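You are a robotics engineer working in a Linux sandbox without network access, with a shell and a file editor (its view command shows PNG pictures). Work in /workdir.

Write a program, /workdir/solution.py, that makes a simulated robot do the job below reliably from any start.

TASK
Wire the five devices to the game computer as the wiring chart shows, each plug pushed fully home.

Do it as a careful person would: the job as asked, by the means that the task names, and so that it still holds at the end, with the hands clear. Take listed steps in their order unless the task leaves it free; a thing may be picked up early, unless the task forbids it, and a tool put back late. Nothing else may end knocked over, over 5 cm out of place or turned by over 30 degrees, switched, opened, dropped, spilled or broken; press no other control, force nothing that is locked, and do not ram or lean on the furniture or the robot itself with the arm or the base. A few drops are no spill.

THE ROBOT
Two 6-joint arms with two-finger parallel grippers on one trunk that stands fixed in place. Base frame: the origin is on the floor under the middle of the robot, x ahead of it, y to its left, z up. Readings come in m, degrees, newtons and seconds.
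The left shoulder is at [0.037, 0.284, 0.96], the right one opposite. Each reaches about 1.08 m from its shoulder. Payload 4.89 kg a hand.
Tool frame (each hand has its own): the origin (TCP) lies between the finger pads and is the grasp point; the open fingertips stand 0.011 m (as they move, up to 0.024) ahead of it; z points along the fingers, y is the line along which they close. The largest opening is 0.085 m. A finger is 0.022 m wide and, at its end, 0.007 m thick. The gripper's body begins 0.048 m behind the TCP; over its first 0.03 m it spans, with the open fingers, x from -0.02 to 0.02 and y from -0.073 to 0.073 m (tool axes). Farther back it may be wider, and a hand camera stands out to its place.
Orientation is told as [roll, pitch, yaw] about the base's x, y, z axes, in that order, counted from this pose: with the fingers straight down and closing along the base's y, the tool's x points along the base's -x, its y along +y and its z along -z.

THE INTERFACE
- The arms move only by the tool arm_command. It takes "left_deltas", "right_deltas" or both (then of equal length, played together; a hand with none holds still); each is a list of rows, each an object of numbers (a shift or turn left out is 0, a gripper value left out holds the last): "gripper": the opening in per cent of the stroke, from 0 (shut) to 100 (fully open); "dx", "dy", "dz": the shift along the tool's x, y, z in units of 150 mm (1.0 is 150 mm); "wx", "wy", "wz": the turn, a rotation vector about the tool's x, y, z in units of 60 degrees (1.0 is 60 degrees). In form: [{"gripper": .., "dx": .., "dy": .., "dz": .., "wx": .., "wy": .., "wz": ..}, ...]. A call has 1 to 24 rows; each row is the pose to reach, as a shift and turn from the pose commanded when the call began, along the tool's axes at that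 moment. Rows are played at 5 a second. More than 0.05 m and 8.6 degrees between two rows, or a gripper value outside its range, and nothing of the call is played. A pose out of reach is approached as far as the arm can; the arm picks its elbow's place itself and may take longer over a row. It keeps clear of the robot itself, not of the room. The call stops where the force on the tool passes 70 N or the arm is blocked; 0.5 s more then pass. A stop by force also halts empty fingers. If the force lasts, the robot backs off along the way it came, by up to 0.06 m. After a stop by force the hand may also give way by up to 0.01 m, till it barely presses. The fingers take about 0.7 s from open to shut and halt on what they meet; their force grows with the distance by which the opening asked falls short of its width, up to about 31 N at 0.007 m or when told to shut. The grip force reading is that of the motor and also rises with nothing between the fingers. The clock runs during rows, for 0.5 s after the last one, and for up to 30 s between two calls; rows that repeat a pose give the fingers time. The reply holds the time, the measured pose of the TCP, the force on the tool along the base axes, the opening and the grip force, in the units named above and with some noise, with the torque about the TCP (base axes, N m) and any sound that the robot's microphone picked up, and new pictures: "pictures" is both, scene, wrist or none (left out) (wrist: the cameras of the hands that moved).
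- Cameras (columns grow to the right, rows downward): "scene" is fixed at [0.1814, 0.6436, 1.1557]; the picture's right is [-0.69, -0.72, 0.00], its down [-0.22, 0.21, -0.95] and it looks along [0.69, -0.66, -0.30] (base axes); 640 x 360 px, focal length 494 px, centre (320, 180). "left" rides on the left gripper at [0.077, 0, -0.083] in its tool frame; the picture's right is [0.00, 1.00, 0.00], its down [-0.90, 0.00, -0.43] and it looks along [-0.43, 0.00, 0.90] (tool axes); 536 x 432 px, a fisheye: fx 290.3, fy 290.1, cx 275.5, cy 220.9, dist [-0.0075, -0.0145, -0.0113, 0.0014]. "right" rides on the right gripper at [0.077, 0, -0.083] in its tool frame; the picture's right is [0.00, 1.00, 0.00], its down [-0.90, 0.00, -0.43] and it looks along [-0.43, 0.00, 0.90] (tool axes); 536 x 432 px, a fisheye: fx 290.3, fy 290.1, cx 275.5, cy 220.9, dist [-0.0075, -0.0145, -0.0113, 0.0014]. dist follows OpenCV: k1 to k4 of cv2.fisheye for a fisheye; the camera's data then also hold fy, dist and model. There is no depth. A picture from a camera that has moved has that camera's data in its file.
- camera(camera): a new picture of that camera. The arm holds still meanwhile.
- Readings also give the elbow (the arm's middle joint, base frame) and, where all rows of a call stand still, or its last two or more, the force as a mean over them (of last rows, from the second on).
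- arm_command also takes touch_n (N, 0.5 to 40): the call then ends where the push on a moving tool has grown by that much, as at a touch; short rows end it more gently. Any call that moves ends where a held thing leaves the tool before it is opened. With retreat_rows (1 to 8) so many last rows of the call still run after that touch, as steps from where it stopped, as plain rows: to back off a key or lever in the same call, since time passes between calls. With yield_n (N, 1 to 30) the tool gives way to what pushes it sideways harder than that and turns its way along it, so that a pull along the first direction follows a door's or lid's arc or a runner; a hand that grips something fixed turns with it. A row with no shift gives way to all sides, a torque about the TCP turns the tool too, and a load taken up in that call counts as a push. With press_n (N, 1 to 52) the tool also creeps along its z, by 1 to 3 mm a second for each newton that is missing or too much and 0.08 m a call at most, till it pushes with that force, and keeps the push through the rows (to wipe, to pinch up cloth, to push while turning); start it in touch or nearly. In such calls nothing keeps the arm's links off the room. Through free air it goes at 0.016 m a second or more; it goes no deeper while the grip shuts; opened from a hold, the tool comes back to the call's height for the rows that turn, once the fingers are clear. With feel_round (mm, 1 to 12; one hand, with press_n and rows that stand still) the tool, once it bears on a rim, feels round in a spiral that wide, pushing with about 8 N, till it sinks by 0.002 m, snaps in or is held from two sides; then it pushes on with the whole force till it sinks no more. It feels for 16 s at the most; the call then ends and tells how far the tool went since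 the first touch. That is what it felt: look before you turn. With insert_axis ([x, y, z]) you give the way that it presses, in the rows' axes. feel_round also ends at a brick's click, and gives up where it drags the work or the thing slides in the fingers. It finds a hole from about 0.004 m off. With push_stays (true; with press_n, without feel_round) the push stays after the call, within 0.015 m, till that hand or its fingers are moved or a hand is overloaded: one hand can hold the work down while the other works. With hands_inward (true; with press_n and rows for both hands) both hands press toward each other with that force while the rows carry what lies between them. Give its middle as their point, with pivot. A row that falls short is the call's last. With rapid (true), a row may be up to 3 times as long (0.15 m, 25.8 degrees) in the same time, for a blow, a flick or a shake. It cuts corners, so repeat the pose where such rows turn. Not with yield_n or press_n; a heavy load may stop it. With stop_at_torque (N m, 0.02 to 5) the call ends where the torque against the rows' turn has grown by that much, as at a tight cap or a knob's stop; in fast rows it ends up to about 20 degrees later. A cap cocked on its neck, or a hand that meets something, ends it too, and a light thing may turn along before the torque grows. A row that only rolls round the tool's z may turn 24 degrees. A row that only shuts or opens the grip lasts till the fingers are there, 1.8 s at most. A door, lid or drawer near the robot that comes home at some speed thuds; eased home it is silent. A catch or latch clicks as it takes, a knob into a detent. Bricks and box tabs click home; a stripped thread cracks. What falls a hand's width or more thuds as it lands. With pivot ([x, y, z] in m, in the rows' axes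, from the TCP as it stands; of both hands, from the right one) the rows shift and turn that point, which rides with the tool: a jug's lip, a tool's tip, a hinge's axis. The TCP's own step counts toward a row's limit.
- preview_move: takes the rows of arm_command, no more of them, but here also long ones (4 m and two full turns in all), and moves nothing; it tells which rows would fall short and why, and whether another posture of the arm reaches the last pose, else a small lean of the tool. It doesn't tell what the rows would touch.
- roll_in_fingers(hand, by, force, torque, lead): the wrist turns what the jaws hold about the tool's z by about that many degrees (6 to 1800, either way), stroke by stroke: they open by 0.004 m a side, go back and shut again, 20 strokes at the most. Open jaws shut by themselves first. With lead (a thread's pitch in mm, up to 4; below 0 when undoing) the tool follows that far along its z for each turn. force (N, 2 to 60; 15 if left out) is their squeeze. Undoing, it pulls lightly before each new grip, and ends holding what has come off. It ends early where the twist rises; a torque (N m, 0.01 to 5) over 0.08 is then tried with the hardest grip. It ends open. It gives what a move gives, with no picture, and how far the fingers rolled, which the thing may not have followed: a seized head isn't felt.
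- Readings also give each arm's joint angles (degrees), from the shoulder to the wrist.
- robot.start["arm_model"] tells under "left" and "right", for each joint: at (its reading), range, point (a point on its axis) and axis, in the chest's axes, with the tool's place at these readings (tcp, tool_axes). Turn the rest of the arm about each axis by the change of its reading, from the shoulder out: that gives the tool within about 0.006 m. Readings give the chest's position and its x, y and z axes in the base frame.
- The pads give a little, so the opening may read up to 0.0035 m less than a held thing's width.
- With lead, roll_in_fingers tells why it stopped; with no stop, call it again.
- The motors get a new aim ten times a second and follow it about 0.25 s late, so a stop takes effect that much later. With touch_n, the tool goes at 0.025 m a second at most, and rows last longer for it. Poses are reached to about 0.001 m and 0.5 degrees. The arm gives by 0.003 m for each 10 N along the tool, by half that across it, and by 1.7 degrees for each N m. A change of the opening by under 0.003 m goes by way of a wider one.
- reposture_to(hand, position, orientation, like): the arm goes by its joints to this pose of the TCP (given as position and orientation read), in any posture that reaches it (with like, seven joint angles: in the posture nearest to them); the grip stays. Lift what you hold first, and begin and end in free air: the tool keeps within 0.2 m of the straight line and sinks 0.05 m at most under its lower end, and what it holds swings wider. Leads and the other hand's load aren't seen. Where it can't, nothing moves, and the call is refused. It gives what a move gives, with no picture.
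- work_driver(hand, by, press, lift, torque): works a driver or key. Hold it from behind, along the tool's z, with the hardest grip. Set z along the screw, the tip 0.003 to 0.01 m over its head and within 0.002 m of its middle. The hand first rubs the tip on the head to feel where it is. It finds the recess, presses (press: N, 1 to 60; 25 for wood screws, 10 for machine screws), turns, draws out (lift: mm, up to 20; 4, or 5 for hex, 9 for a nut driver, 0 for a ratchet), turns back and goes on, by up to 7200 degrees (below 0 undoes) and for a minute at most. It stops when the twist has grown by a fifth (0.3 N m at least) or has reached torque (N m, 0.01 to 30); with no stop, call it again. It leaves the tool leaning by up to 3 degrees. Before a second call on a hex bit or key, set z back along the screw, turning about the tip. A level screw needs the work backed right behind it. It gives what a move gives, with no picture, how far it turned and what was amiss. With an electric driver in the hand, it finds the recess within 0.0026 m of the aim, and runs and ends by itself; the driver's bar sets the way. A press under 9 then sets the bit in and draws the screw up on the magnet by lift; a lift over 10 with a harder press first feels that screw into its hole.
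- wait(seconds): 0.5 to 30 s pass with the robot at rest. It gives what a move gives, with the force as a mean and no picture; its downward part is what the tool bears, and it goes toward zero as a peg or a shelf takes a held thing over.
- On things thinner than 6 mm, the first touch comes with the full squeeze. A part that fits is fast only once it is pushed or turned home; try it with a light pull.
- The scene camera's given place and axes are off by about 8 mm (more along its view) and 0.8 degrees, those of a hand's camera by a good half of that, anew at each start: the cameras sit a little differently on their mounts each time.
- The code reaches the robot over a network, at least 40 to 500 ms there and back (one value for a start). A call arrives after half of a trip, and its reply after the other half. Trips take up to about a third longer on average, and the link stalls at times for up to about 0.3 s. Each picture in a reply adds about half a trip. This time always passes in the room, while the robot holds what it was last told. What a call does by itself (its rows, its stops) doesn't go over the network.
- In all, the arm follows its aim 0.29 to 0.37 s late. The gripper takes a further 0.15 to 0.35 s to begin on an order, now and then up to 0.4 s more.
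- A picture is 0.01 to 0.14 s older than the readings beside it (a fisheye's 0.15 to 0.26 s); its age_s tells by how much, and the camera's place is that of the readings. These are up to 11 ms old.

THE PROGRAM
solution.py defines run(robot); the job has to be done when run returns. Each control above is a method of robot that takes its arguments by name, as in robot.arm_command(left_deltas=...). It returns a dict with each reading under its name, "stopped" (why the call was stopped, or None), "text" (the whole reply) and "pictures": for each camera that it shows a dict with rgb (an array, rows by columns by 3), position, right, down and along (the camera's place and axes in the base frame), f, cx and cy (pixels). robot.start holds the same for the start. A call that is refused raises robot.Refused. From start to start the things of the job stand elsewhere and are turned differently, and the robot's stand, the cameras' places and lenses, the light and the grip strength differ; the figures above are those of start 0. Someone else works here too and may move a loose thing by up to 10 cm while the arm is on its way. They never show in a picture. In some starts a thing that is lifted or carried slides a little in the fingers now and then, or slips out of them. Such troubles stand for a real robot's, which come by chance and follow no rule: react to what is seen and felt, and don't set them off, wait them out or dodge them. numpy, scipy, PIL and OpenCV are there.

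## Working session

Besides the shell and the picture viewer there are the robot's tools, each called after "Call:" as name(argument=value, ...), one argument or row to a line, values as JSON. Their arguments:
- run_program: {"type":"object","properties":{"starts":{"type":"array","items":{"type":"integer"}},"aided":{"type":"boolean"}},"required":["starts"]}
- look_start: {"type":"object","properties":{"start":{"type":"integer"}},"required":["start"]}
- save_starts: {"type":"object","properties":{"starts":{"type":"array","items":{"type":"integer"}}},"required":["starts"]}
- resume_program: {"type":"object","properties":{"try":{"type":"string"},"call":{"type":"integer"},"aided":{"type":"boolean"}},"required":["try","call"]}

Start 0 reads:
time: 0.0
left_position: [0.5222, 0.2043, 1.0361]
left_orientation: [0.0, 0.0, 0.0]
left_force: [-0.2, -0.1, 0.1]
left_torque: [-0.01, -0.03, -0.02]
left_grip_width: 0.0852
left_grip_force: 0.0
left_joint angles: [9.8, 2.0, 0.0, 103.8, 105.8, 90.0, 9.8]
left_elbow: [0.0724, 0.4125, 1.3887]
right_position: [0.6203, -0.2355, 1.0217]
right_orientation: [0.0, 0.0, 0.0]
right_force: [0.1, 0.5, 0.8]
right_torque: [0.01, 0.02, -0.01]
right_grip_width: 0.085
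right_grip_force: 0.0
right_joint angles: [5.1, 13.3, 0.0, 92.9, 106.3, 90.0, 5.1]
right_elbow: [0.1594, -0.407, 1.3749]
chest position: [-0.0, -0.0002, 0.9601]
chest axes: [[1.0, 0.0, 0.0], [0.0, 1.0, 0.0], [0.0, 0.0, 1.0]]
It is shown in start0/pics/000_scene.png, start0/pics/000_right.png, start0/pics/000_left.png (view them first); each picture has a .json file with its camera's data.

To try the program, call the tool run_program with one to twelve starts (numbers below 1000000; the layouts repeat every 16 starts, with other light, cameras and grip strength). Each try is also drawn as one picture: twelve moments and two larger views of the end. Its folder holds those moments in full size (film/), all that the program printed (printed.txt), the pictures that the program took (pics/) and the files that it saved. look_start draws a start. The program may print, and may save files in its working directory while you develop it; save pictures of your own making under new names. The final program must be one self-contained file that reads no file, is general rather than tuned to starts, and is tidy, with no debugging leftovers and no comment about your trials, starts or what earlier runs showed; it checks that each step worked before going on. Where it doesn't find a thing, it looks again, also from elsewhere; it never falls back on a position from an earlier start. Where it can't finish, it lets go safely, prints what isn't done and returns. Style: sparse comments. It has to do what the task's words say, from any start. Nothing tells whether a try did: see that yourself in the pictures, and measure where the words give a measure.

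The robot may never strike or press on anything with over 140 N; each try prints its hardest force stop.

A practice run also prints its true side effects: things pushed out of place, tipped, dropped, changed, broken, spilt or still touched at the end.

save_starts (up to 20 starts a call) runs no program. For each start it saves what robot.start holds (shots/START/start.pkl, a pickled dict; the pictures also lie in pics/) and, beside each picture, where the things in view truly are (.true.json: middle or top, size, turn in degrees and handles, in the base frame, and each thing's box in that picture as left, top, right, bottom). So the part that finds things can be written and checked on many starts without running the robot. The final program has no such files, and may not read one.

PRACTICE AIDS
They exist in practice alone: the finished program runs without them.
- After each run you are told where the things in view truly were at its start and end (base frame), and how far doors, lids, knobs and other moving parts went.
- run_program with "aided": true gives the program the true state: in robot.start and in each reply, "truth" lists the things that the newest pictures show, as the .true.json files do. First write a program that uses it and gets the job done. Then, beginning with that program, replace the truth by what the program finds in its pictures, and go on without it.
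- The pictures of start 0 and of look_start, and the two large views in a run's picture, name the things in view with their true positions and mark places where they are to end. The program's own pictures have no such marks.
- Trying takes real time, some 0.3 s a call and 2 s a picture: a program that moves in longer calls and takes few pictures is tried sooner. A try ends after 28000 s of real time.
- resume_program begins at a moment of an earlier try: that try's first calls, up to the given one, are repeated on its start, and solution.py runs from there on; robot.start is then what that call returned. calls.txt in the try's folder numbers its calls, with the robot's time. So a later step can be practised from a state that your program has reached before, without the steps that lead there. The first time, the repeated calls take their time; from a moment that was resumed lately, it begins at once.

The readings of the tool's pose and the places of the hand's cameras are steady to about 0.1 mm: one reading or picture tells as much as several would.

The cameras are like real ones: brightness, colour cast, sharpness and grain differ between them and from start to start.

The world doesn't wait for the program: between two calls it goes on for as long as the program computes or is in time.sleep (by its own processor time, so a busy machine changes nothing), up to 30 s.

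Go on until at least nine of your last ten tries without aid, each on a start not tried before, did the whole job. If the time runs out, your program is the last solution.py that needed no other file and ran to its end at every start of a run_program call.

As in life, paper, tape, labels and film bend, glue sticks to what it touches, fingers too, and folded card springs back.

```bash
cd /workdir; ls -laR . | head -50; cat start0/pics/*.json; nproc; free -g; python3 -V
```

```text
.:
total 16
drwxr-xr-x  4 agent agent 4096 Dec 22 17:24 .
drwxr-xr-x 22 root  root  4096 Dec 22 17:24 ..
drwxr-xr-x  2 agent agent 4096 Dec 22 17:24 pics
drwxr-xr-x  3 agent agent 4096 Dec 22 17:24 start0

./pics:
total 8
drwxr-xr-x 2 agent agent 4096 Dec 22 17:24 .
drwxr-xr-x 4 agent agent 4096 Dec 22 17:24 ..

./start0:
total 12
drwxr-xr-x 3 agent agent 4096 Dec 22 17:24 .
drwxr-xr-x 4 agent agent 4096 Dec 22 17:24 ..
drwxr-xr-x 2 agent agent 4096 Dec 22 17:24 pics

./start0/pics:
total 952
drwxr-xr-x 2 agent agent   4096 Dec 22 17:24 .
drwxr-xr-x 3 agent agent   4096 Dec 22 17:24 ..
-rw-r--r-- 1 agent agent    271 Jan  1  1970 000_left.json
-rw-r--r-- 1 agent agent 291123 Jan  1  1970 000_left.png
-rw-r--r-- 1 agent agent    273 Jan  1  1970 000_right.json
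-rw-r--r-- 1 agent agent 310386 Jan  1  1970 000_right.png
-rw-r--r-- 1 agent agent    197 Jan  1  1970 000_scene.json
-rw-r--r-- 1 agent agent 346594 Jan  1  1970 000_scene.png
{"position": [0.4451, 0.2039, 1.1185], "right": [0.0007, 1.0, 0.0003], "down": [0.9018, -0.0008, 0.4323], "along": [0.4323, -0.0, -0.9018], "f": 290.3, "cx": 275.5, "cy": 220.9, "fy": 290.1, "dist": [-0.0075, -0.0145, -0.0113, 0.0014], "model": "fisheye", "age_s": 0.178}{"position": [0.543, -0.2359, 1.1055], "right": [0.0008, 1.0, 0.0006], "down": [0.9016, -0.0009, 0.4326], "along": [0.4326, 0.0002, -0.9016], "f": 290.3, "cx": 275.5, "cy": 220.9, "fy": 290.1, "dist": [-0.0075, -0.0145, -0.0113, 0.0014], "model": "fisheye", "age_s": 0.224}{"position": [0.1814, 0.6436, 1.1557], "right": [-0.695, -0.719, 0.0], "down": [-0.2175, 0.2103, -0.9531], "along": [0.6853, -0.6625, -0.3025], "f": 494.5, "cx": 320.0, "cy": 180.0, "age_s": 0.096}2
               total        used        free      shared  buff/cache   available
Mem:               3           0           3           0           0           3
Swap:              0           0           0
Python 3.13.15
```

View /workdir/start0/pics/000_scene.png

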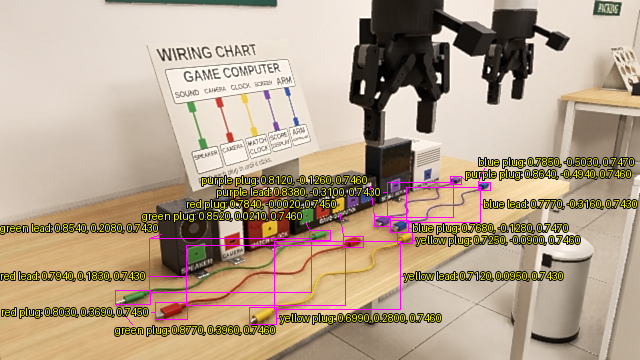

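View /workdir/start0/pics/000_right.png

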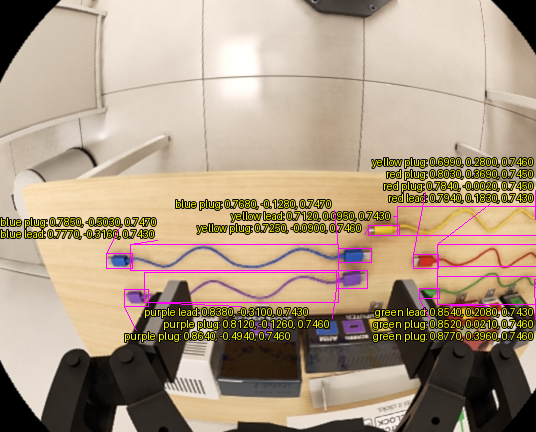

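View /workdir/start0/pics/000_left.png

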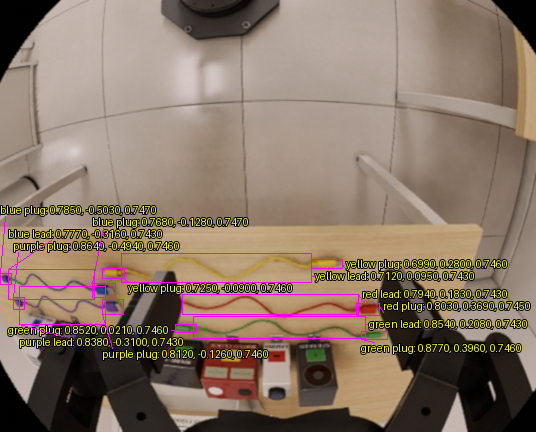

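Call:
save_starts(
  starts=[0,1,2,3,4,5,6,7,8,9,10,11,12,13,14,15],
)

```text
shots/0: start.pkl, pics/000_scene.true.json, pics/000_right.true.json, pics/000_left.true.json
shots/1: start.pkl, pics/000_scene.true.json, pics/000_right.true.json, pics/000_left.true.json
shots/2: start.pkl, pics/000_scene.true.json, pics/000_right.true.json, pics/000_left.true.json
shots/3: start.pkl, pics/000_scene.true.json, pics/000_right.true.json, pics/000_left.true.json
shots/4: start.pkl, pics/000_scene.true.json, pics/000_right.true.json, pics/000_left.true.json
shots/5: start.pkl, pics/000_scene.true.json, pics/000_right.true.json, pics/000_left.true.json
shots/6: start.pkl, pics/000_scene.true.json, pics/000_right.true.json, pics/000_left.true.json
shots/7: start.pkl, pics/000_scene.true.json, pics/000_right.true.json, pics/000_left.true.json
shots/8: start.pkl, pics/000_scene.true.json, pics/000_right.true.json, pics/000_left.true.json
shots/9: start.pkl, pics/000_scene.true.json, pics/000_right.true.json, pics/000_left.true.json
shots/10: start.pkl, pics/000_scene.true.json, pics/000_right.true.json, pics/000_left.true.json
shots/11: start.pkl, pics/000_scene.true.json, pics/000_right.true.json, pics/000_left.true.json
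shots/12: start.pkl, pics/000_scene.true.json, pics/000_right.true.json, pics/000_left.true.json
shots/13: start.pkl, pics/000_scene.true.json, pics/000_right.true.json, pics/000_left.true.json
shots/14: start.pkl, pics/000_scene.true.json, pics/000_right.true.json, pics/000_left.true.json
shots/15: start.pkl, pics/000_scene.true.json, pics/000_right.true.json, pics/000_left.true.json
```

Call:
look_start(
  start=1,
)

```text
time: 0.0
left_position: [0.6437, 0.455, 1.0909]
left_orientation: [0.0, 0.0, 0.0]
left_force: [0.4, -0.3, 0.2]
left_torque: [0.02, 0.01, -0.02]
left_grip_width: 0.0854
left_grip_force: 0.1
left_joint angles: [-16.7, 10.8, 0.0, 85.7, 96.5, 90.0, -16.7]
left_elbow: [0.1357, 0.4346, 1.3783]
right_position: [0.5374, -0.1599, 1.0704]
right_orientation: [0.0, 0.0, 0.0]
right_force: [-0.5, 0.6, -0.2]
right_torque: [0.0, 0.0, -0.01]
right_grip_width: 0.0851
right_grip_force: 0.0
right_joint angles: [14.3, 5.5, 0.0, 94.8, 100.4, 90.0, 14.3]
right_elbow: [0.0977, -0.3997, 1.3813]
chest position: [-0.0, -0.0, 0.96]
chest axes: [[1.0, 0.0, 0.0], [0.0, 1.0, 0.0], [0.0, 0.0, 1.0]]
pictures: runs/002_start1/pics/000_scene.png, runs/002_start1/pics/000_right.png, runs/002_start1/pics/000_left.png
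```

```bash
cd /workdir; ls -R shots/0; cat shots/0/pics/*.true.json; python3 -c "
import pickle
s=pickle.load(open('shots/0/start.pkl','rb'))
for k,v in s.items():
    if k=='pictures':
        for c,p in v.items(): print(c,{a:(b if a!='rgb' else b.shape) for a,b in p.items()})
    else: print(k,repr(v))
"; pip list 2>/dev/null
```

```text
shots/0:
pics
start.pkl

shots/0/pics:
000_left.json
000_left.png
000_left.true.json
000_right.json
000_right.png
000_right.true.json
000_scene.json
000_scene.png
000_scene.true.json
{"time_s": 0.0, "things": [{"name": "green lead", "centre": [0.854, 0.208, 0.743], "corners": [[0.876, 0.372, 0.746], [0.853, 0.045, 0.746], [0.853, 0.045, 0.746], [0.876, 0.372, 0.746]], "top_z": 0.746, "box": [193, 316, 365, 338]}, {"name": "green plug", "centre": [0.852, 0.021, 0.746], "size": [0.012, 0.012, 0.052], "yaw": 176.0, "tilt": 90, "foot_top_z": [0.74, 0.753], "box": [175, 324, 196, 332]}, {"name": "green plug", "centre": [0.877, 0.396, 0.746], "size": [0.012, 0.012, 0.052], "yaw": -4.0, "tilt": 90, "foot_top_z": [0.74, 0.753], "box": [361, 331, 387, 339]}, {"name": "red lead", "centre": [0.794, 0.183, 0.743], "corners": [[0.802, 0.347, 0.745], [0.785, 0.02, 0.745], [0.785, 0.02, 0.745], [0.802, 0.347, 0.745]], "top_z": 0.746, "box": [182, 294, 358, 314]}, {"name": "red plug", "centre": [0.784, -0.002, 0.745], "size": [0.017, 0.011, 0.047], "yaw": 177.0, "tilt": 90, "foot_top_z": [0.74, 0.751]}, {"name": "red plug", "centre": [0.803, 0.369, 0.745], "size": [0.017, 0.011, 0.047], "yaw": -3.0, "tilt": 90, "foot_top_z": [0.74, 0.751], "box": [356, 303, 379, 315]}, {"name": "yellow lead", "centre": [0.712, 0.095, 0.743], "corners": [[0.7, 0.258, 0.746], [0.7, 0.258, 0.746], [0.724, -0.069, 0.746], [0.724, -0.069, 0.746]], "top_z": 0.746, "box":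 [121, 253, 311, 282]}, {"name": "yellow plug", "centre": [0.725, -0.09, 0.746], "size": [0.013, 0.013, 0.048], "yaw": -176.0, "tilt": 90, "foot_top_z": [0.74, 0.753], "box": [102, 268, 124, 278]}, {"name": "yellow plug", "centre": [0.699, 0.28, 0.746], "size": [0.013, 0.013, 0.048], "yaw": 4.0, "tilt": 90, "foot_top_z": [0.74, 0.753], "box": [311, 259, 342, 268]}, {"name": "purple lead", "centre": [0.838, -0.31, 0.743], "corners": [[0.815, -0.148, 0.746], [0.815, -0.148, 0.746], [0.861, -0.472, 0.746], [0.861, -0.472, 0.746]], "top_z": 0.746, "box": [19, 286, 105, 324]}, {"name": "purple plug", "centre": [0.812, -0.126, 0.746], "size": [0.021, 0.012, 0.047], "yaw": 8.0, "tilt": 90, "foot_top_z": [0.74, 0.752], "box": [102, 299, 123, 314]}, {"name": "purple plug", "centre": [0.864, -0.494, 0.746], "size": [0.021, 0.012, 0.047], "yaw": -172.0, "tilt": 90, "foot_top_z": [0.74, 0.752], "box": [13, 297, 24, 309]}, {"name": "blue lead", "centre": [0.777, -0.316, 0.743], "corners": [[0.769, -0.152, 0.747], [0.769, -0.152, 0.747], [0.784, -0.479, 0.747], [0.784, -0.479, 0.747]], "top_z": 0.747, "box": [8, 269, 94, 299]}, {"name": "blue plug", "centre": [0.768, -0.128, 0.747], "size": [0.016, 0.014, 0.051], "yaw": 3.0, "tilt": 90, "foot_top_z": [0.74, 0.754], "box": [92, 283, 115, 297]}, {"name": "blue plug", "centre": [0.785, -0.503, 0.747], "size": [0.016, 0.014, 0.051], "yaw": -177.0, "tilt": 90, "foot_top_z": [0.74, 0.754], "box": [0, 273, 11, 284]}]}{"time_s": 0.0, "things": [{"name": "green lead", "centre": [0.854, 0.208, 0.743], "corners": [[0.876, 0.372, 0.746], [0.853, 0.045, 0.746], [0.853, 0.045, 0.746], [0.876, 0.372, 0.746]], "top_z": 0.746, "box": [437, 266, 537, 304]}, {"name": "green plug", "centre": [0.852, 0.021, 0.746], "size": [0.012, 0.012, 0.052], "yaw": 176.0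, "tilt": 90, "foot_top_z": [0.74, 0.753], "box": [419, 288, 439, 298]}, {"name": "green plug", "centre": [0.877, 0.396, 0.746], "size": [0.012, 0.012, 0.052], "yaw": -4.0, "tilt": 90, "foot_top_z": [0.74, 0.753], "box": [534, 279, 545, 287]}, {"name": "red lead", "centre": [0.794, 0.183, 0.743], "corners": [[0.802, 0.347, 0.745], [0.785, 0.02, 0.745], [0.785, 0.02, 0.745], [0.802, 0.347, 0.745]], "top_z": 0.746, "box": [437, 244, 542, 276]}, {"name": "red plug", "centre": [0.784, -0.002, 0.745], "size": [0.017, 0.011, 0.047], "yaw": 177.0, "tilt": 90, "foot_top_z": [0.74, 0.751], "box": [413, 254, 438, 268]}, {"name": "red plug", "centre": [0.803, 0.369, 0.745], "size": [0.017, 0.011, 0.047], "yaw": -3.0, "tilt": 90, "foot_top_z": [0.74, 0.751], "box": [540, 252, 551, 263]}, {"name": "yellow lead", "centre": [0.712, 0.095, 0.743], "corners": [[0.7, 0.258, 0.746], [0.7, 0.258, 0.746], [0.724, -0.069, 0.746], [0.724, -0.069, 0.746]], "top_z": 0.746, "box": [397, 206, 536, 235]}, {"name": "yellow plug", "centre": [0.725, -0.09, 0.746], "size": [0.013, 0.013, 0.048], "yaw": -176.0, "tilt": 90, "foot_top_z": [0.74, 0.753], "box": [368, 225, 399, 235]}, {"name": "yellow plug", "centre": [0.699, 0.28, 0.746], "size": [0.013, 0.013, 0.048], "yaw": 4.0, "tilt": 90, "foot_top_z": [0.74, 0.753], "box": [535, 212, 548, 219]}, {"name": "purple lead", "centre": [0.838, -0.31, 0.743], "corners": [[0.815, -0.148, 0.746], [0.815, -0.148, 0.746], [0.861, -0.472, 0.746], [0.861, -0.472, 0.746]], "top_z": 0.746, "box": [144, 272, 338, 302]}, {"name": "purple plug", "centre": [0.812, -0.126, 0.746], "size": [0.021, 0.012, 0.047], "yaw": 8.0, "tilt": 90, "foot_top_z": [0.74, 0.752], "box": [336, 270, 367, 288]}, {"name": "purple plug", "centre": [0.864, -0.494, 0.746], "size": [0.021, 0.012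, 0.047], "yaw": -172.0, "tilt": 90, "foot_top_z": [0.74, 0.752], "box": [124, 289, 148, 306]}, {"name": "blue lead", "centre": [0.777, -0.316, 0.743], "corners": [[0.769, -0.152, 0.747], [0.769, -0.152, 0.747], [0.784, -0.479, 0.747], [0.784, -0.479, 0.747]], "top_z": 0.747, "box": [130, 244, 338, 270]}, {"name": "blue plug", "centre": [0.768, -0.128, 0.747], "size": [0.016, 0.014, 0.051], "yaw": 3.0, "tilt": 90, "foot_top_z": [0.74, 0.754], "box": [338, 248, 371, 262]}, {"name": "blue plug", "centre": [0.785, -0.503, 0.747], "size": [0.016, 0.014, 0.051], "yaw": -177.0, "tilt": 90, "foot_top_z": [0.74, 0.754], "box": [106, 253, 132, 268]}]}{"time_s": 0.0, "things": [{"name": "green lead", "centre": [0.854, 0.208, 0.743], "corners": [[0.876, 0.372, 0.746], [0.853, 0.045, 0.746], [0.853, 0.045, 0.746], [0.876, 0.372, 0.746]], "top_z": 0.746, "box": [149, 238, 311, 292]}, {"name": "green plug", "centre": [0.852, 0.021, 0.746], "size": [0.012, 0.012, 0.052], "yaw": 176.0, "tilt": 90, "foot_top_z": [0.74, 0.753], "box": [309, 230, 330, 240]}, {"name": "green plug", "centre": [0.877, 0.396, 0.746], "size": [0.012, 0.012, 0.052], "yaw": -4.0, "tilt": 90, "foot_top_z": [0.74, 0.753], "box": [115, 290, 150, 304]}, {"name": "red lead", "centre": [0.794, 0.183, 0.743], "corners": [[0.802, 0.347, 0.745], [0.785, 0.02, 0.745], [0.785, 0.02, 0.745], [0.802, 0.347, 0.745]], "top_z": 0.746, "box": [186, 245, 345, 305]}, {"name": "red plug", "centre": [0.784, -0.002, 0.745], "size": [0.017, 0.011, 0.047], "yaw": 177.0, "tilt": 90, "foot_top_z": [0.74, 0.751], "box": [343, 236, 363, 247]}, {"name": "red plug", "centre": [0.803, 0.369, 0.745], "size": [0.017, 0.011, 0.047], "yaw": -3.0, "tilt": 90, "foot_top_z": [0.74, 0.751], "box": [155, 302, 187, 319]}, {"name": "yellow lead", "centre":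 [0.712, 0.095, 0.743], "corners": [[0.7, 0.258, 0.746], [0.7, 0.258, 0.746], [0.724, -0.069, 0.746], [0.724, -0.069, 0.746]], "top_z": 0.746, "box": [274, 241, 400, 309]}, {"name": "yellow plug", "centre": [0.725, -0.09, 0.746], "size": [0.013, 0.013, 0.048], "yaw": -176.0, "tilt": 90, "foot_top_z": [0.74, 0.753], "box": [397, 232, 412, 243]}, {"name": "yellow plug", "centre": [0.699, 0.28, 0.746], "size": [0.013, 0.013, 0.048], "yaw": 4.0, "tilt": 90, "foot_top_z": [0.74, 0.753], "box": [249, 307, 276, 324]}, {"name": "purple lead", "centre": [0.838, -0.31, 0.743], "corners": [[0.815, -0.148, 0.746], [0.815, -0.148, 0.746], [0.861, -0.472, 0.746], [0.861, -0.472, 0.746]], "top_z": 0.746, "box": [387, 182, 453, 217]}, {"name": "purple plug", "centre": [0.812, -0.126, 0.746], "size": [0.021, 0.012, 0.047], "yaw": 8.0, "tilt": 90, "foot_top_z": [0.74, 0.752], "box": [374, 216, 390, 226]}, {"name": "purple plug", "centre": [0.864, -0.494, 0.746], "size": [0.021, 0.012, 0.047], "yaw": -172.0, "tilt": 90, "foot_top_z": [0.74, 0.752], "box": [450, 176, 461, 184]}, {"name": "blue lead", "centre": [0.777, -0.316, 0.743], "corners": [[0.769, -0.152, 0.747], [0.769, -0.152, 0.747], [0.784, -0.479, 0.747], [0.784, -0.479, 0.747]], "top_z": 0.747, "box": [406, 187, 480, 222]}, {"name": "blue plug", "centre": [0.768, -0.128, 0.747], "size": [0.016, 0.014, 0.051], "yaw": 3.0, "tilt": 90, "foot_top_z": [0.74, 0.754], "box": [390, 220, 408, 232]}, {"name": "blue plug", "centre": [0.785, -0.503, 0.747], "size": [0.016, 0.014, 0.051], "yaw": -177.0, "tilt": 90, "foot_top_z": [0.74, 0.754], "box": [478, 182, 490, 190]}]}stopped None
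text 'time: 0.0\nleft_position: [0.5222, 0.2043, 1.0361]\nleft_orientation: [0.0, 0.0, 0.0]\nleft_force: [-0.2, -0.1, 0.1]\nleft_torque: [-0.01, -0.03, -0.02]\nleft_grip_width: 0.0852\nleft_grip_force: 0.0\nleft_joint angles: [9.8, 2.0, 0.0, 103.8, 105.8, 90.0, 9.8]\nleft_elbow: [0.0724, 0.4125, 1.3887]\nright_position: [0.6203, -0.2355, 1.0217]\nright_orientation: [0.0, 0.0, 0.0]\nright_force: [0.1, 0.5, 0.8]\nright_torque: [0.01, 0.02, -0.01]\nright_grip_width: 0.085\nright_grip_force: 0.0\nright_joint angles: [5.1, 13.3, 0.0, 92.9, 106.3, 90.0, 5.1]\nright_elbow: [0.1594, -0.407, 1.3749]\nchest position: [-0.0, -0.0002, 0.9601]\nchest axes: [[1.0, 0.0, 0.0], [0.0, 1.0, 0.0], [0.0, 0.0, 1.0]]'
time 0.0
left_position [0.5222, 0.2043, 1.0361]
left_orientation [0.0, 0.0, 0.0]
left_force [-0.2, -0.1, 0.1]
left_torque [-0.01, -0.03, -0.02]
left_grip_width 0.0852
left_grip_force 0.0
left_joint angles [9.8, 2.0, 0.0, 103.8, 105.8, 90.0, 9.8]
left_elbow [0.0724, 0.4125, 1.3887]
right_position [0.6203, -0.2355, 1.0217]
right_orientation [0.0, 0.0, 0.0]
right_force [0.1, 0.5, 0.8]
right_torque [0.01, 0.02, -0.01]
right_grip_width 0.085
right_grip_force 0.0
right_joint angles [5.1, 13.3, 0.0, 92.9, 106.3, 90.0, 5.1]
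right_elbow [0.1594, -0.407, 1.3749]
chest position [-0.0, -0.0002, 0.9601]
chest axes [[1.0, 0.0, 0.0], [0.0, 1.0, 0.0], [0.0, 0.0, 1.0]]
scene {'position': array([0.1814, 0.6436, 1.1557]), 'right': array([-0.695, -0.719,  0.   ]), 'down': array([-0.2175,  0.2103, -0.9531]), 'along': array([ 0.6853, -0.6625, -0.3025]), 'f': 494.5, 'cx': 320.0, 'cy': 180.0, 'age_s': 0.096, 'rgb': (360, 640, 3)}
right {'position': array([ 0.543 , -0.2359,  1.1055]), 'right': array([8.e-04, 1.e+00, 6.e-04]), 'down': array([ 9.016e-01, -9.000e-04,  4.326e-01]), 'along': array([ 4.326e-01,  2.000e-04, -9.016e-01]), 'f': 290.3, 'cx': 275.5, 'cy': 220.9, 'fy': 290.1, 'dist': array([-0.0075, -0.0145, -0.0113,  0.0014]), 'model': 'fisheye', 'age_s': 0.224, 'rgb': (432, 536, 3)}
left {'position': array([0.4451, 0.2039, 1.1185]), 'right': array([7.e-04, 1.e+00, 3.e-04]), 'down': array([ 9.018e-01, -8.000e-04,  4.323e-01]), 'along': array([ 0.4323, -0.    , -0.9018]), 'f': 290.3, 'cx': 275.5, 'cy': 220.9, 'fy': 290.1, 'dist': array([-0.0075, -0.0145, -0.0113,  0.0014]), 'model': 'fisheye', 'age_s': 0.178, 'rgb': (432, 536, 3)}
arm_model {'left': {'at': [9.8, 2.0, 0.0, 103.78, 105.78, 90.0, 9.8], 'range': [[-170.0, 170.0], [-95.0, 112.0], [0.0, 0.0], [2.0, 164.0], [-66.0, 273.0], [-170.0, 170.0], [-175.0, 175.0]], 'point': [[0.06, 0.42, 0.0], [0.0365, 0.284, 0.0], [0.0365, 0.284, 0.0], [0.0734, 0.4106, 0.4247], [0.4451, 0.3464, 0.3181], [0.4235, 0.2212, 0.3181], [0.522, 0.2042, 0.2181]], 'axis': [[0.0, 0.0, -1.0], [0.1702, 0.9854, 0.0], [0.0, 0.0, 0.0], [0.1702, 0.9854, 0.0], [-0.1702, -0.9854, 0.0], [0.9854, -0.1702, 0.0], [0.0, 0.0001, 1.0]], 'slides': [False, False, False, False, False, False, False], 'tcp': [0.522, 0.2042, 0.0761], 'tool_axes': [[-1.0, 0.0, 0.0], [0.0, 1.0, -0.0001], [0.0, -0.0001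, -1.0]]}, 'right': {'at': [5.08, 13.35, 0.0, 92.94, 106.29, 90.0, 5.08], 'range': [[-170.0, 170.0], [-95.0, 112.0], [0.0, 0.0], [2.0, 164.0], [-66.0, 273.0], [-170.0, 170.0], [-175.0, 175.0]], 'point': [[0.06, -0.42, 0.0], [0.0478, -0.2825, 0.0], [0.0478, -0.2825, 0.0], [0.1571, -0.4043, 0.4135], [0.5319, -0.371, 0.3036], [0.5207, -0.2445, 0.3036], [0.6203, -0.2357, 0.2036]], 'axis': [[0.0, 0.0, 1.0], [-0.0885, 0.9961, 0.0], [0.0, 0.0, 0.0], [-0.0885, 0.9961, 0.0], [0.0885, -0.9961, 0.0], [-0.9961, -0.0885, 0.0], [0.0, 0.0, -1.0]], 'slides': [False, False, False, False, False, False, False], 'tcp': [0.6203, -0.2357, 0.0615], 'tool_axes': [[-1.0, 0.0, 0.0], [0.0, 1.0, 0.0], [0.0, 0.0, -1.0]]}}
```

View /workdir/runs/002_start1/pics/000_scene.png

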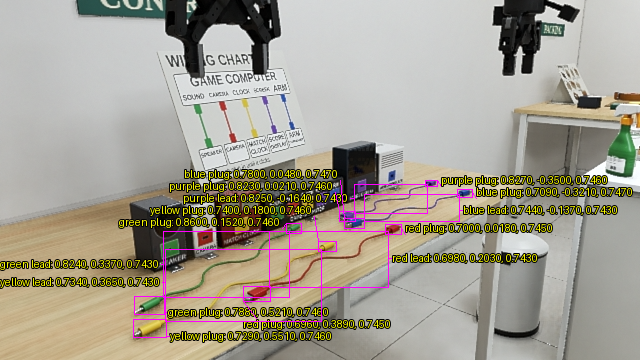

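```bash
cd /workdir; mkdir -p v; cat > mk.py <<'E'
import pickle,cv2,numpy as np
S=[pickle.load(open(f'shots/{i}/start.pkl','rb')) for i in range(16)]
for k in range(2):
    ims=[S[i]['pictures']['scene']['rgb'][:,:,::-1].copy() for i in range(8*k,8*k+8)]
    for j,im in enumerate(ims): cv2.putText(im,str(8*k+j),(5,25),0,1,(0,0,255),2)
    cv2.imwrite(f'v/sc{k}.png',np.vstack([np.hstack(ims[2*r:2*r+2]) for r in range(4)]))
im=S[0]['pictures']['scene']['rgb'][:,:,::-1]
cv2.imwrite('v/s0.png',cv2.resize(im[30:340,100:500],None,fx=3.5,fy=3.5,interpolation=cv2.INTER_CUBIC))
import json
for i in range(16):
    T={}
    for c in ['scene','left','right']:
        for t in json.load(open(f'shots/{i}/pics/000_{c}.true.json'))['things']:
            if 'plug' in t['name']: T[(t['name'],tuple(t['centre']))]=t
    print(i,S[i]['left_position'],S[i]['right_position'],S[i]['chest position'],S[i]['pictures']['scene']['position'])
    print('   ',' | '.join(f"{k[0][0]} {k[1][0]:.3f} {k[1][1]:.3f} {k[1][2]:.3f} {t['yaw']:.0f}" for k,t in sorted(T.items())))
print(set(tuple([t['name']]+t.get('size',[])) for i in range(16) for t in json.load(open(f'shots/{i}/pics/000_scene.true.json'))['things']))
E
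python3 mk.py; python3 -c "import cv2,scipy,numpy;print(cv2.__version__,scipy.__version__,numpy.__version__)"; which gcc g++; python3 -c "import matplotlib; print('mpl')"; python3 -c "import torch"
```

```text
0 [0.5222, 0.2043, 1.0361] [0.6203, -0.2355, 1.0217] [-0.0, -0.0002, 0.9601] [0.1814 0.6436 1.1557]
    b 0.768 -0.128 0.747 3 | b 0.785 -0.503 0.747 -177 | g 0.852 0.021 0.746 176 | g 0.877 0.396 0.746 -4 | p 0.812 -0.126 0.746 8 | p 0.864 -0.494 0.746 -172 | r 0.784 -0.002 0.745 177 | r 0.803 0.369 0.745 -3 | y 0.699 0.280 0.746 4 | y 0.725 -0.090 0.746 -176
1 [0.6437, 0.455, 1.0909] [0.5374, -0.1599, 1.0704] [-0.0, -0.0, 0.96] [0.174  0.8065 1.1038]
    b 0.709 -0.321 0.747 169 | b 0.780 0.048 0.747 -11 | g 0.788 0.521 0.746 11 | g 0.860 0.152 0.746 -169 | p 0.823 0.021 0.746 1 | p 0.827 -0.350 0.746 -179 | r 0.696 0.389 0.745 1 | r 0.700 0.018 0.745 -179 | y 0.729 0.551 0.746 2 | y 0.740 0.180 0.746 -178
2 [0.5718, 0.2008, 1.0673] [0.5491, -0.3321, 1.0113] [-0.0, -0.0001, 0.9599] [ 0.2213 -0.8152  1.2792]
    b 0.710 -0.479 0.747 171 | b 0.766 -0.108 0.747 -9 | g 0.787 0.334 0.746 2 | g 0.802 -0.041 0.746 -178 | p 0.760 -0.205 0.746 4 | p 0.785 -0.575 0.746 -176 | r 0.633 0.209 0.745 -11 | r 0.635 -0.151 0.745 -179 | y 0.663 -0.053 0.746 175 | y 0.690 0.315 0.746 -3
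3 [0.5771, 0.1892, 1.0287] [0.6922, -0.3694, 1.0582] [-0.0, 0.0, 0.96] [0.1536 0.6071 1.1772]
    b 0.750 -0.140 0.747 2 | b 0.792 -0.513 0.747 -174 | g 0.862 0.015 0.746 178 | g 0.875 0.390 0.746 -2 | p 0.731 -0.486 0.746 174 | p 0.815 -0.130 0.746 -5 | r 0.785 -0.005 0.745 179 | r 0.792 0.366 0.745 -1 | y 0.711 0.383 0.746 5 | y 0.743 0.013 0.746 -175
4 [0.6079, 0.1786, 1.0271] [0.6691, -0.3273, 1.0671] [-0.0, 0.0, 0.9602] [ 0.1152 -0.7586  1.0987]
    b 0.713 -0.422 0.747 166 | b 0.784 -0.056 0.747 -11 | g 0.779 0.394 0.746 1 | g 0.782 0.018 0.746 -179 | p 0.676 -0.158 0.746 19 | p 0.802 -0.506 0.746 -160 | r 0.747 0.366 0.745 0 | r 0.748 -0.005 0.745 -180 | y 0.661 0.357 0.746 3 | y 0.682 -0.014 0.746 -177
5 [0.5659, 0.3683, 1.1144] [0.55, -0.1077, 1.0758] [0.0, -0.0, 0.9598] [0.1491 0.8308 1.1158]
    b 0.651 0.090 0.747 2 | b 0.665 -0.285 0.747 -178 | g 0.750 0.546 0.746 9 | g 0.810 0.175 0.746 -171 | p 0.776 0.010 0.746 9 | p 0.831 -0.356 0.746 -171 | r 0.669 0.394 0.745 4 | r 0.691 0.023 0.745 -177 | y 0.688 0.458 0.746 7 | y 0.723 0.088 0.746 -175
6 [0.6011, 0.1613, 1.061] [0.5689, -0.287, 1.0341] [-0.0, -0.0001, 0.9602] [0.1347 0.8911 1.3843]
    b 0.744 -0.166 0.747 9 | b 0.805 -0.536 0.747 -171 | g 0.645 -0.178 0.746 176 | g 0.669 0.197 0.746 -4 | p 0.790 -0.213 0.746 10 | p 0.855 -0.578 0.746 -170 | r 0.752 -0.089 0.745 179 | r 0.756 0.282 0.745 -1 | y 0.694 -0.187 0.746 177 | y 0.711 0.184 0.746 -3
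7 [0.574, 0.2204, 1.0792] [0.5956, -0.2485, 1.0592] [-0.0, -0.0, 0.9601] [ 0.1948 -0.7147  1.2373]
    b 0.768 -0.129 0.747 6 | b 0.813 -0.501 0.747 -173 | g 0.847 0.004 0.746 171 | g 0.908 0.375 0.746 -9 | p 0.715 -0.449 0.746 163 | p 0.821 -0.094 0.746 -16 | r 0.690 -0.108 0.745 179 | r 0.696 0.263 0.745 -1 | y 0.758 -0.010 0.746 177 | y 0.781 0.361 0.746 -3
8 [0.528, 0.188, 1.1124] [0.6219, -0.2588, 1.0275] [-0.0, -0.0001, 0.9601] [0.218  0.7805 1.1439]
    b 0.639 -0.064 0.747 14 | b 0.731 -0.428 0.747 -166 | g 0.797 0.440 0.746 3 | g 0.815 0.065 0.746 -177 | p 0.807 -0.106 0.746 7 | p 0.853 -0.474 0.746 -173 | r 0.740 0.045 0.745 180 | r 0.740 0.416 0.745 0 | y 0.675 -0.049 0.746 178 | y 0.688 0.322 0.746 -2
9 [0.5268, 0.1913, 1.1005] [0.6677, -0.3843, 1.0377] [0.0, 0.0002, 0.9601] [0.3875 0.658  1.3119]
    b 0.777 -0.191 0.747 12 | b 0.853 -0.558 0.747 -168 | g 0.829 0.340 0.746 1 | g 0.832 -0.036 0.746 -179 | p 0.837 -0.171 0.746 16 | p 0.937 -0.528 0.746 -164 | r 0.686 0.290 0.745 4 | r 0.713 -0.080 0.745 -176 | y 0.768 0.288 0.746 3 | y 0.789 -0.083 0.746 -177
10 [0.5223, 0.2028, 1.104] [0.5245, -0.197, 1.097] [-0.0, 0.0, 0.9599] [0.1345 0.6261 1.0898]
    b 0.732 -0.063 0.747 6 | b 0.773 -0.436 0.747 -174 | g 0.851 0.070 0.746 174 | g 0.892 0.444 0.746 -6 | p 0.825 -0.410 0.746 179 | p 0.835 -0.039 0.746 -1 | r 0.802 0.041 0.745 179 | r 0.807 0.412 0.745 -1 | y 0.764 0.446 0.746 1 | y 0.771 0.075 0.746 -179
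11 [0.6408, 0.4314, 1.0479] [0.617, -0.2179, 1.0979] [0.0, 0.0002, 0.96] [ 0.2339 -0.7066  1.2176]
    b 0.742 -0.004 0.747 9 | b 0.803 -0.374 0.747 -171 | g 0.799 0.168 0.746 177 | g 0.816 0.544 0.746 -3 | p 0.639 0.096 0.746 6 | p 0.680 -0.272 0.746 -174 | r 0.736 0.527 0.745 3 | r 0.756 0.156 0.745 -177 | y 0.713 0.432 0.746 5 | y 0.748 0.063 0.746 -175
12 [0.566, 0.2427, 1.0924] [0.5139, -0.2239, 1.0412] [0.0001, 0.0, 0.9599] [0.3479 0.7672 1.2032]
    b 0.704 -0.159 0.747 1 | b 0.710 -0.534 0.747 -179 | g 0.817 0.018 0.746 177 | g 0.836 0.393 0.746 -3 | p 0.762 -0.145 0.746 3 | p 0.782 -0.515 0.746 -177 | r 0.747 0.371 0.745 1 | r 0.752 0.000 0.745 -179 | y 0.654 -0.070 0.746 172 | y 0.705 0.297 0.746 -8
13 [0.5266, 0.1921, 1.038] [0.6381, -0.3073, 1.0426] [-0.0001, -0.0, 0.96] [0.2971 0.675  1.1617]
    b 0.677 -0.152 0.747 6 | b 0.713 -0.525 0.747 -174 | g 0.648 -0.052 0.746 164 | g 0.798 0.289 0.746 -31 | p 0.768 -0.139 0.746 0 | p 0.770 -0.510 0.746 -180 | r 0.627 -0.187 0.745 177 | r 0.644 0.183 0.745 -3 | y 0.702 0.327 0.746 16 | y 0.711 -0.039 0.746 169
14 [0.5198, 0.3492, 1.0739] [0.5419, -0.1425, 1.0976] [-0.0001, 0.0, 0.96] [ 0.0846 -0.5526  1.1624]
    b 0.748 0.007 0.747 4 | b 0.774 -0.367 0.747 -176 | g 0.787 0.185 0.746 179 | g 0.793 0.561 0.746 -1 | p 0.657 0.142 0.746 1 | p 0.664 -0.229 0.746 -179 | r 0.745 0.178 0.745 163 | r 0.851 0.534 0.745 -17 | y 0.672 0.412 0.746 4 | y 0.697 0.042 0.746 -176
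15 [0.518, 0.2145, 1.0729] [0.6255, -0.3082, 1.0687] [-0.0001, 0.0001, 0.96] [0.4753 0.8244 1.2742]
    b 0.835 -0.517 0.747 176 | b 0.858 -0.145 0.748 -5 | g 0.861 0.056 0.746 175 | g 0.894 0.430 0.746 -5 | p 0.826 -0.075 0.746 1 | p 0.829 -0.444 0.746 177 | r 0.701 -0.017 0.745 160 | r 0.804 0.340 0.745 -14 | y 0.688 0.346 0.746 8 | y 0.765 -0.009 0.746 -168
{('red lead',), ('purple plug', 0.021, 0.012, 0.047), ('blue plug', 0.016, 0.014, 0.051), ('red plug', 0.017, 0.011, 0.047), ('green lead',), ('blue lead',), ('yellow lead',), ('yellow plug', 0.013, 0.013, 0.048), ('purple lead',), ('green plug', 0.012, 0.012, 0.052)}
4.12.0 1.16.1 2.3.5which: no gcc in (/usr/local/sbin:/usr/local/bin:/usr/sbin:/usr/bin:/sbin:/bin)
which: no g++ in (/usr/local/sbin:/usr/local/bin:/usr/sbin:/usr/bin:/sbin:/bin)
Traceback (most recent call last):
  File "<string>", line 1, in <module>
    import matplotlib; print('mpl')
    ^^^^^^^^^^^^^^^^^
ModuleNotFoundError: No module named 'matplotlib'
Traceback (most recent call last):
  File "<string>", line 1, in <module>
    import torch
ModuleNotFoundError: No module named 'torch'
```

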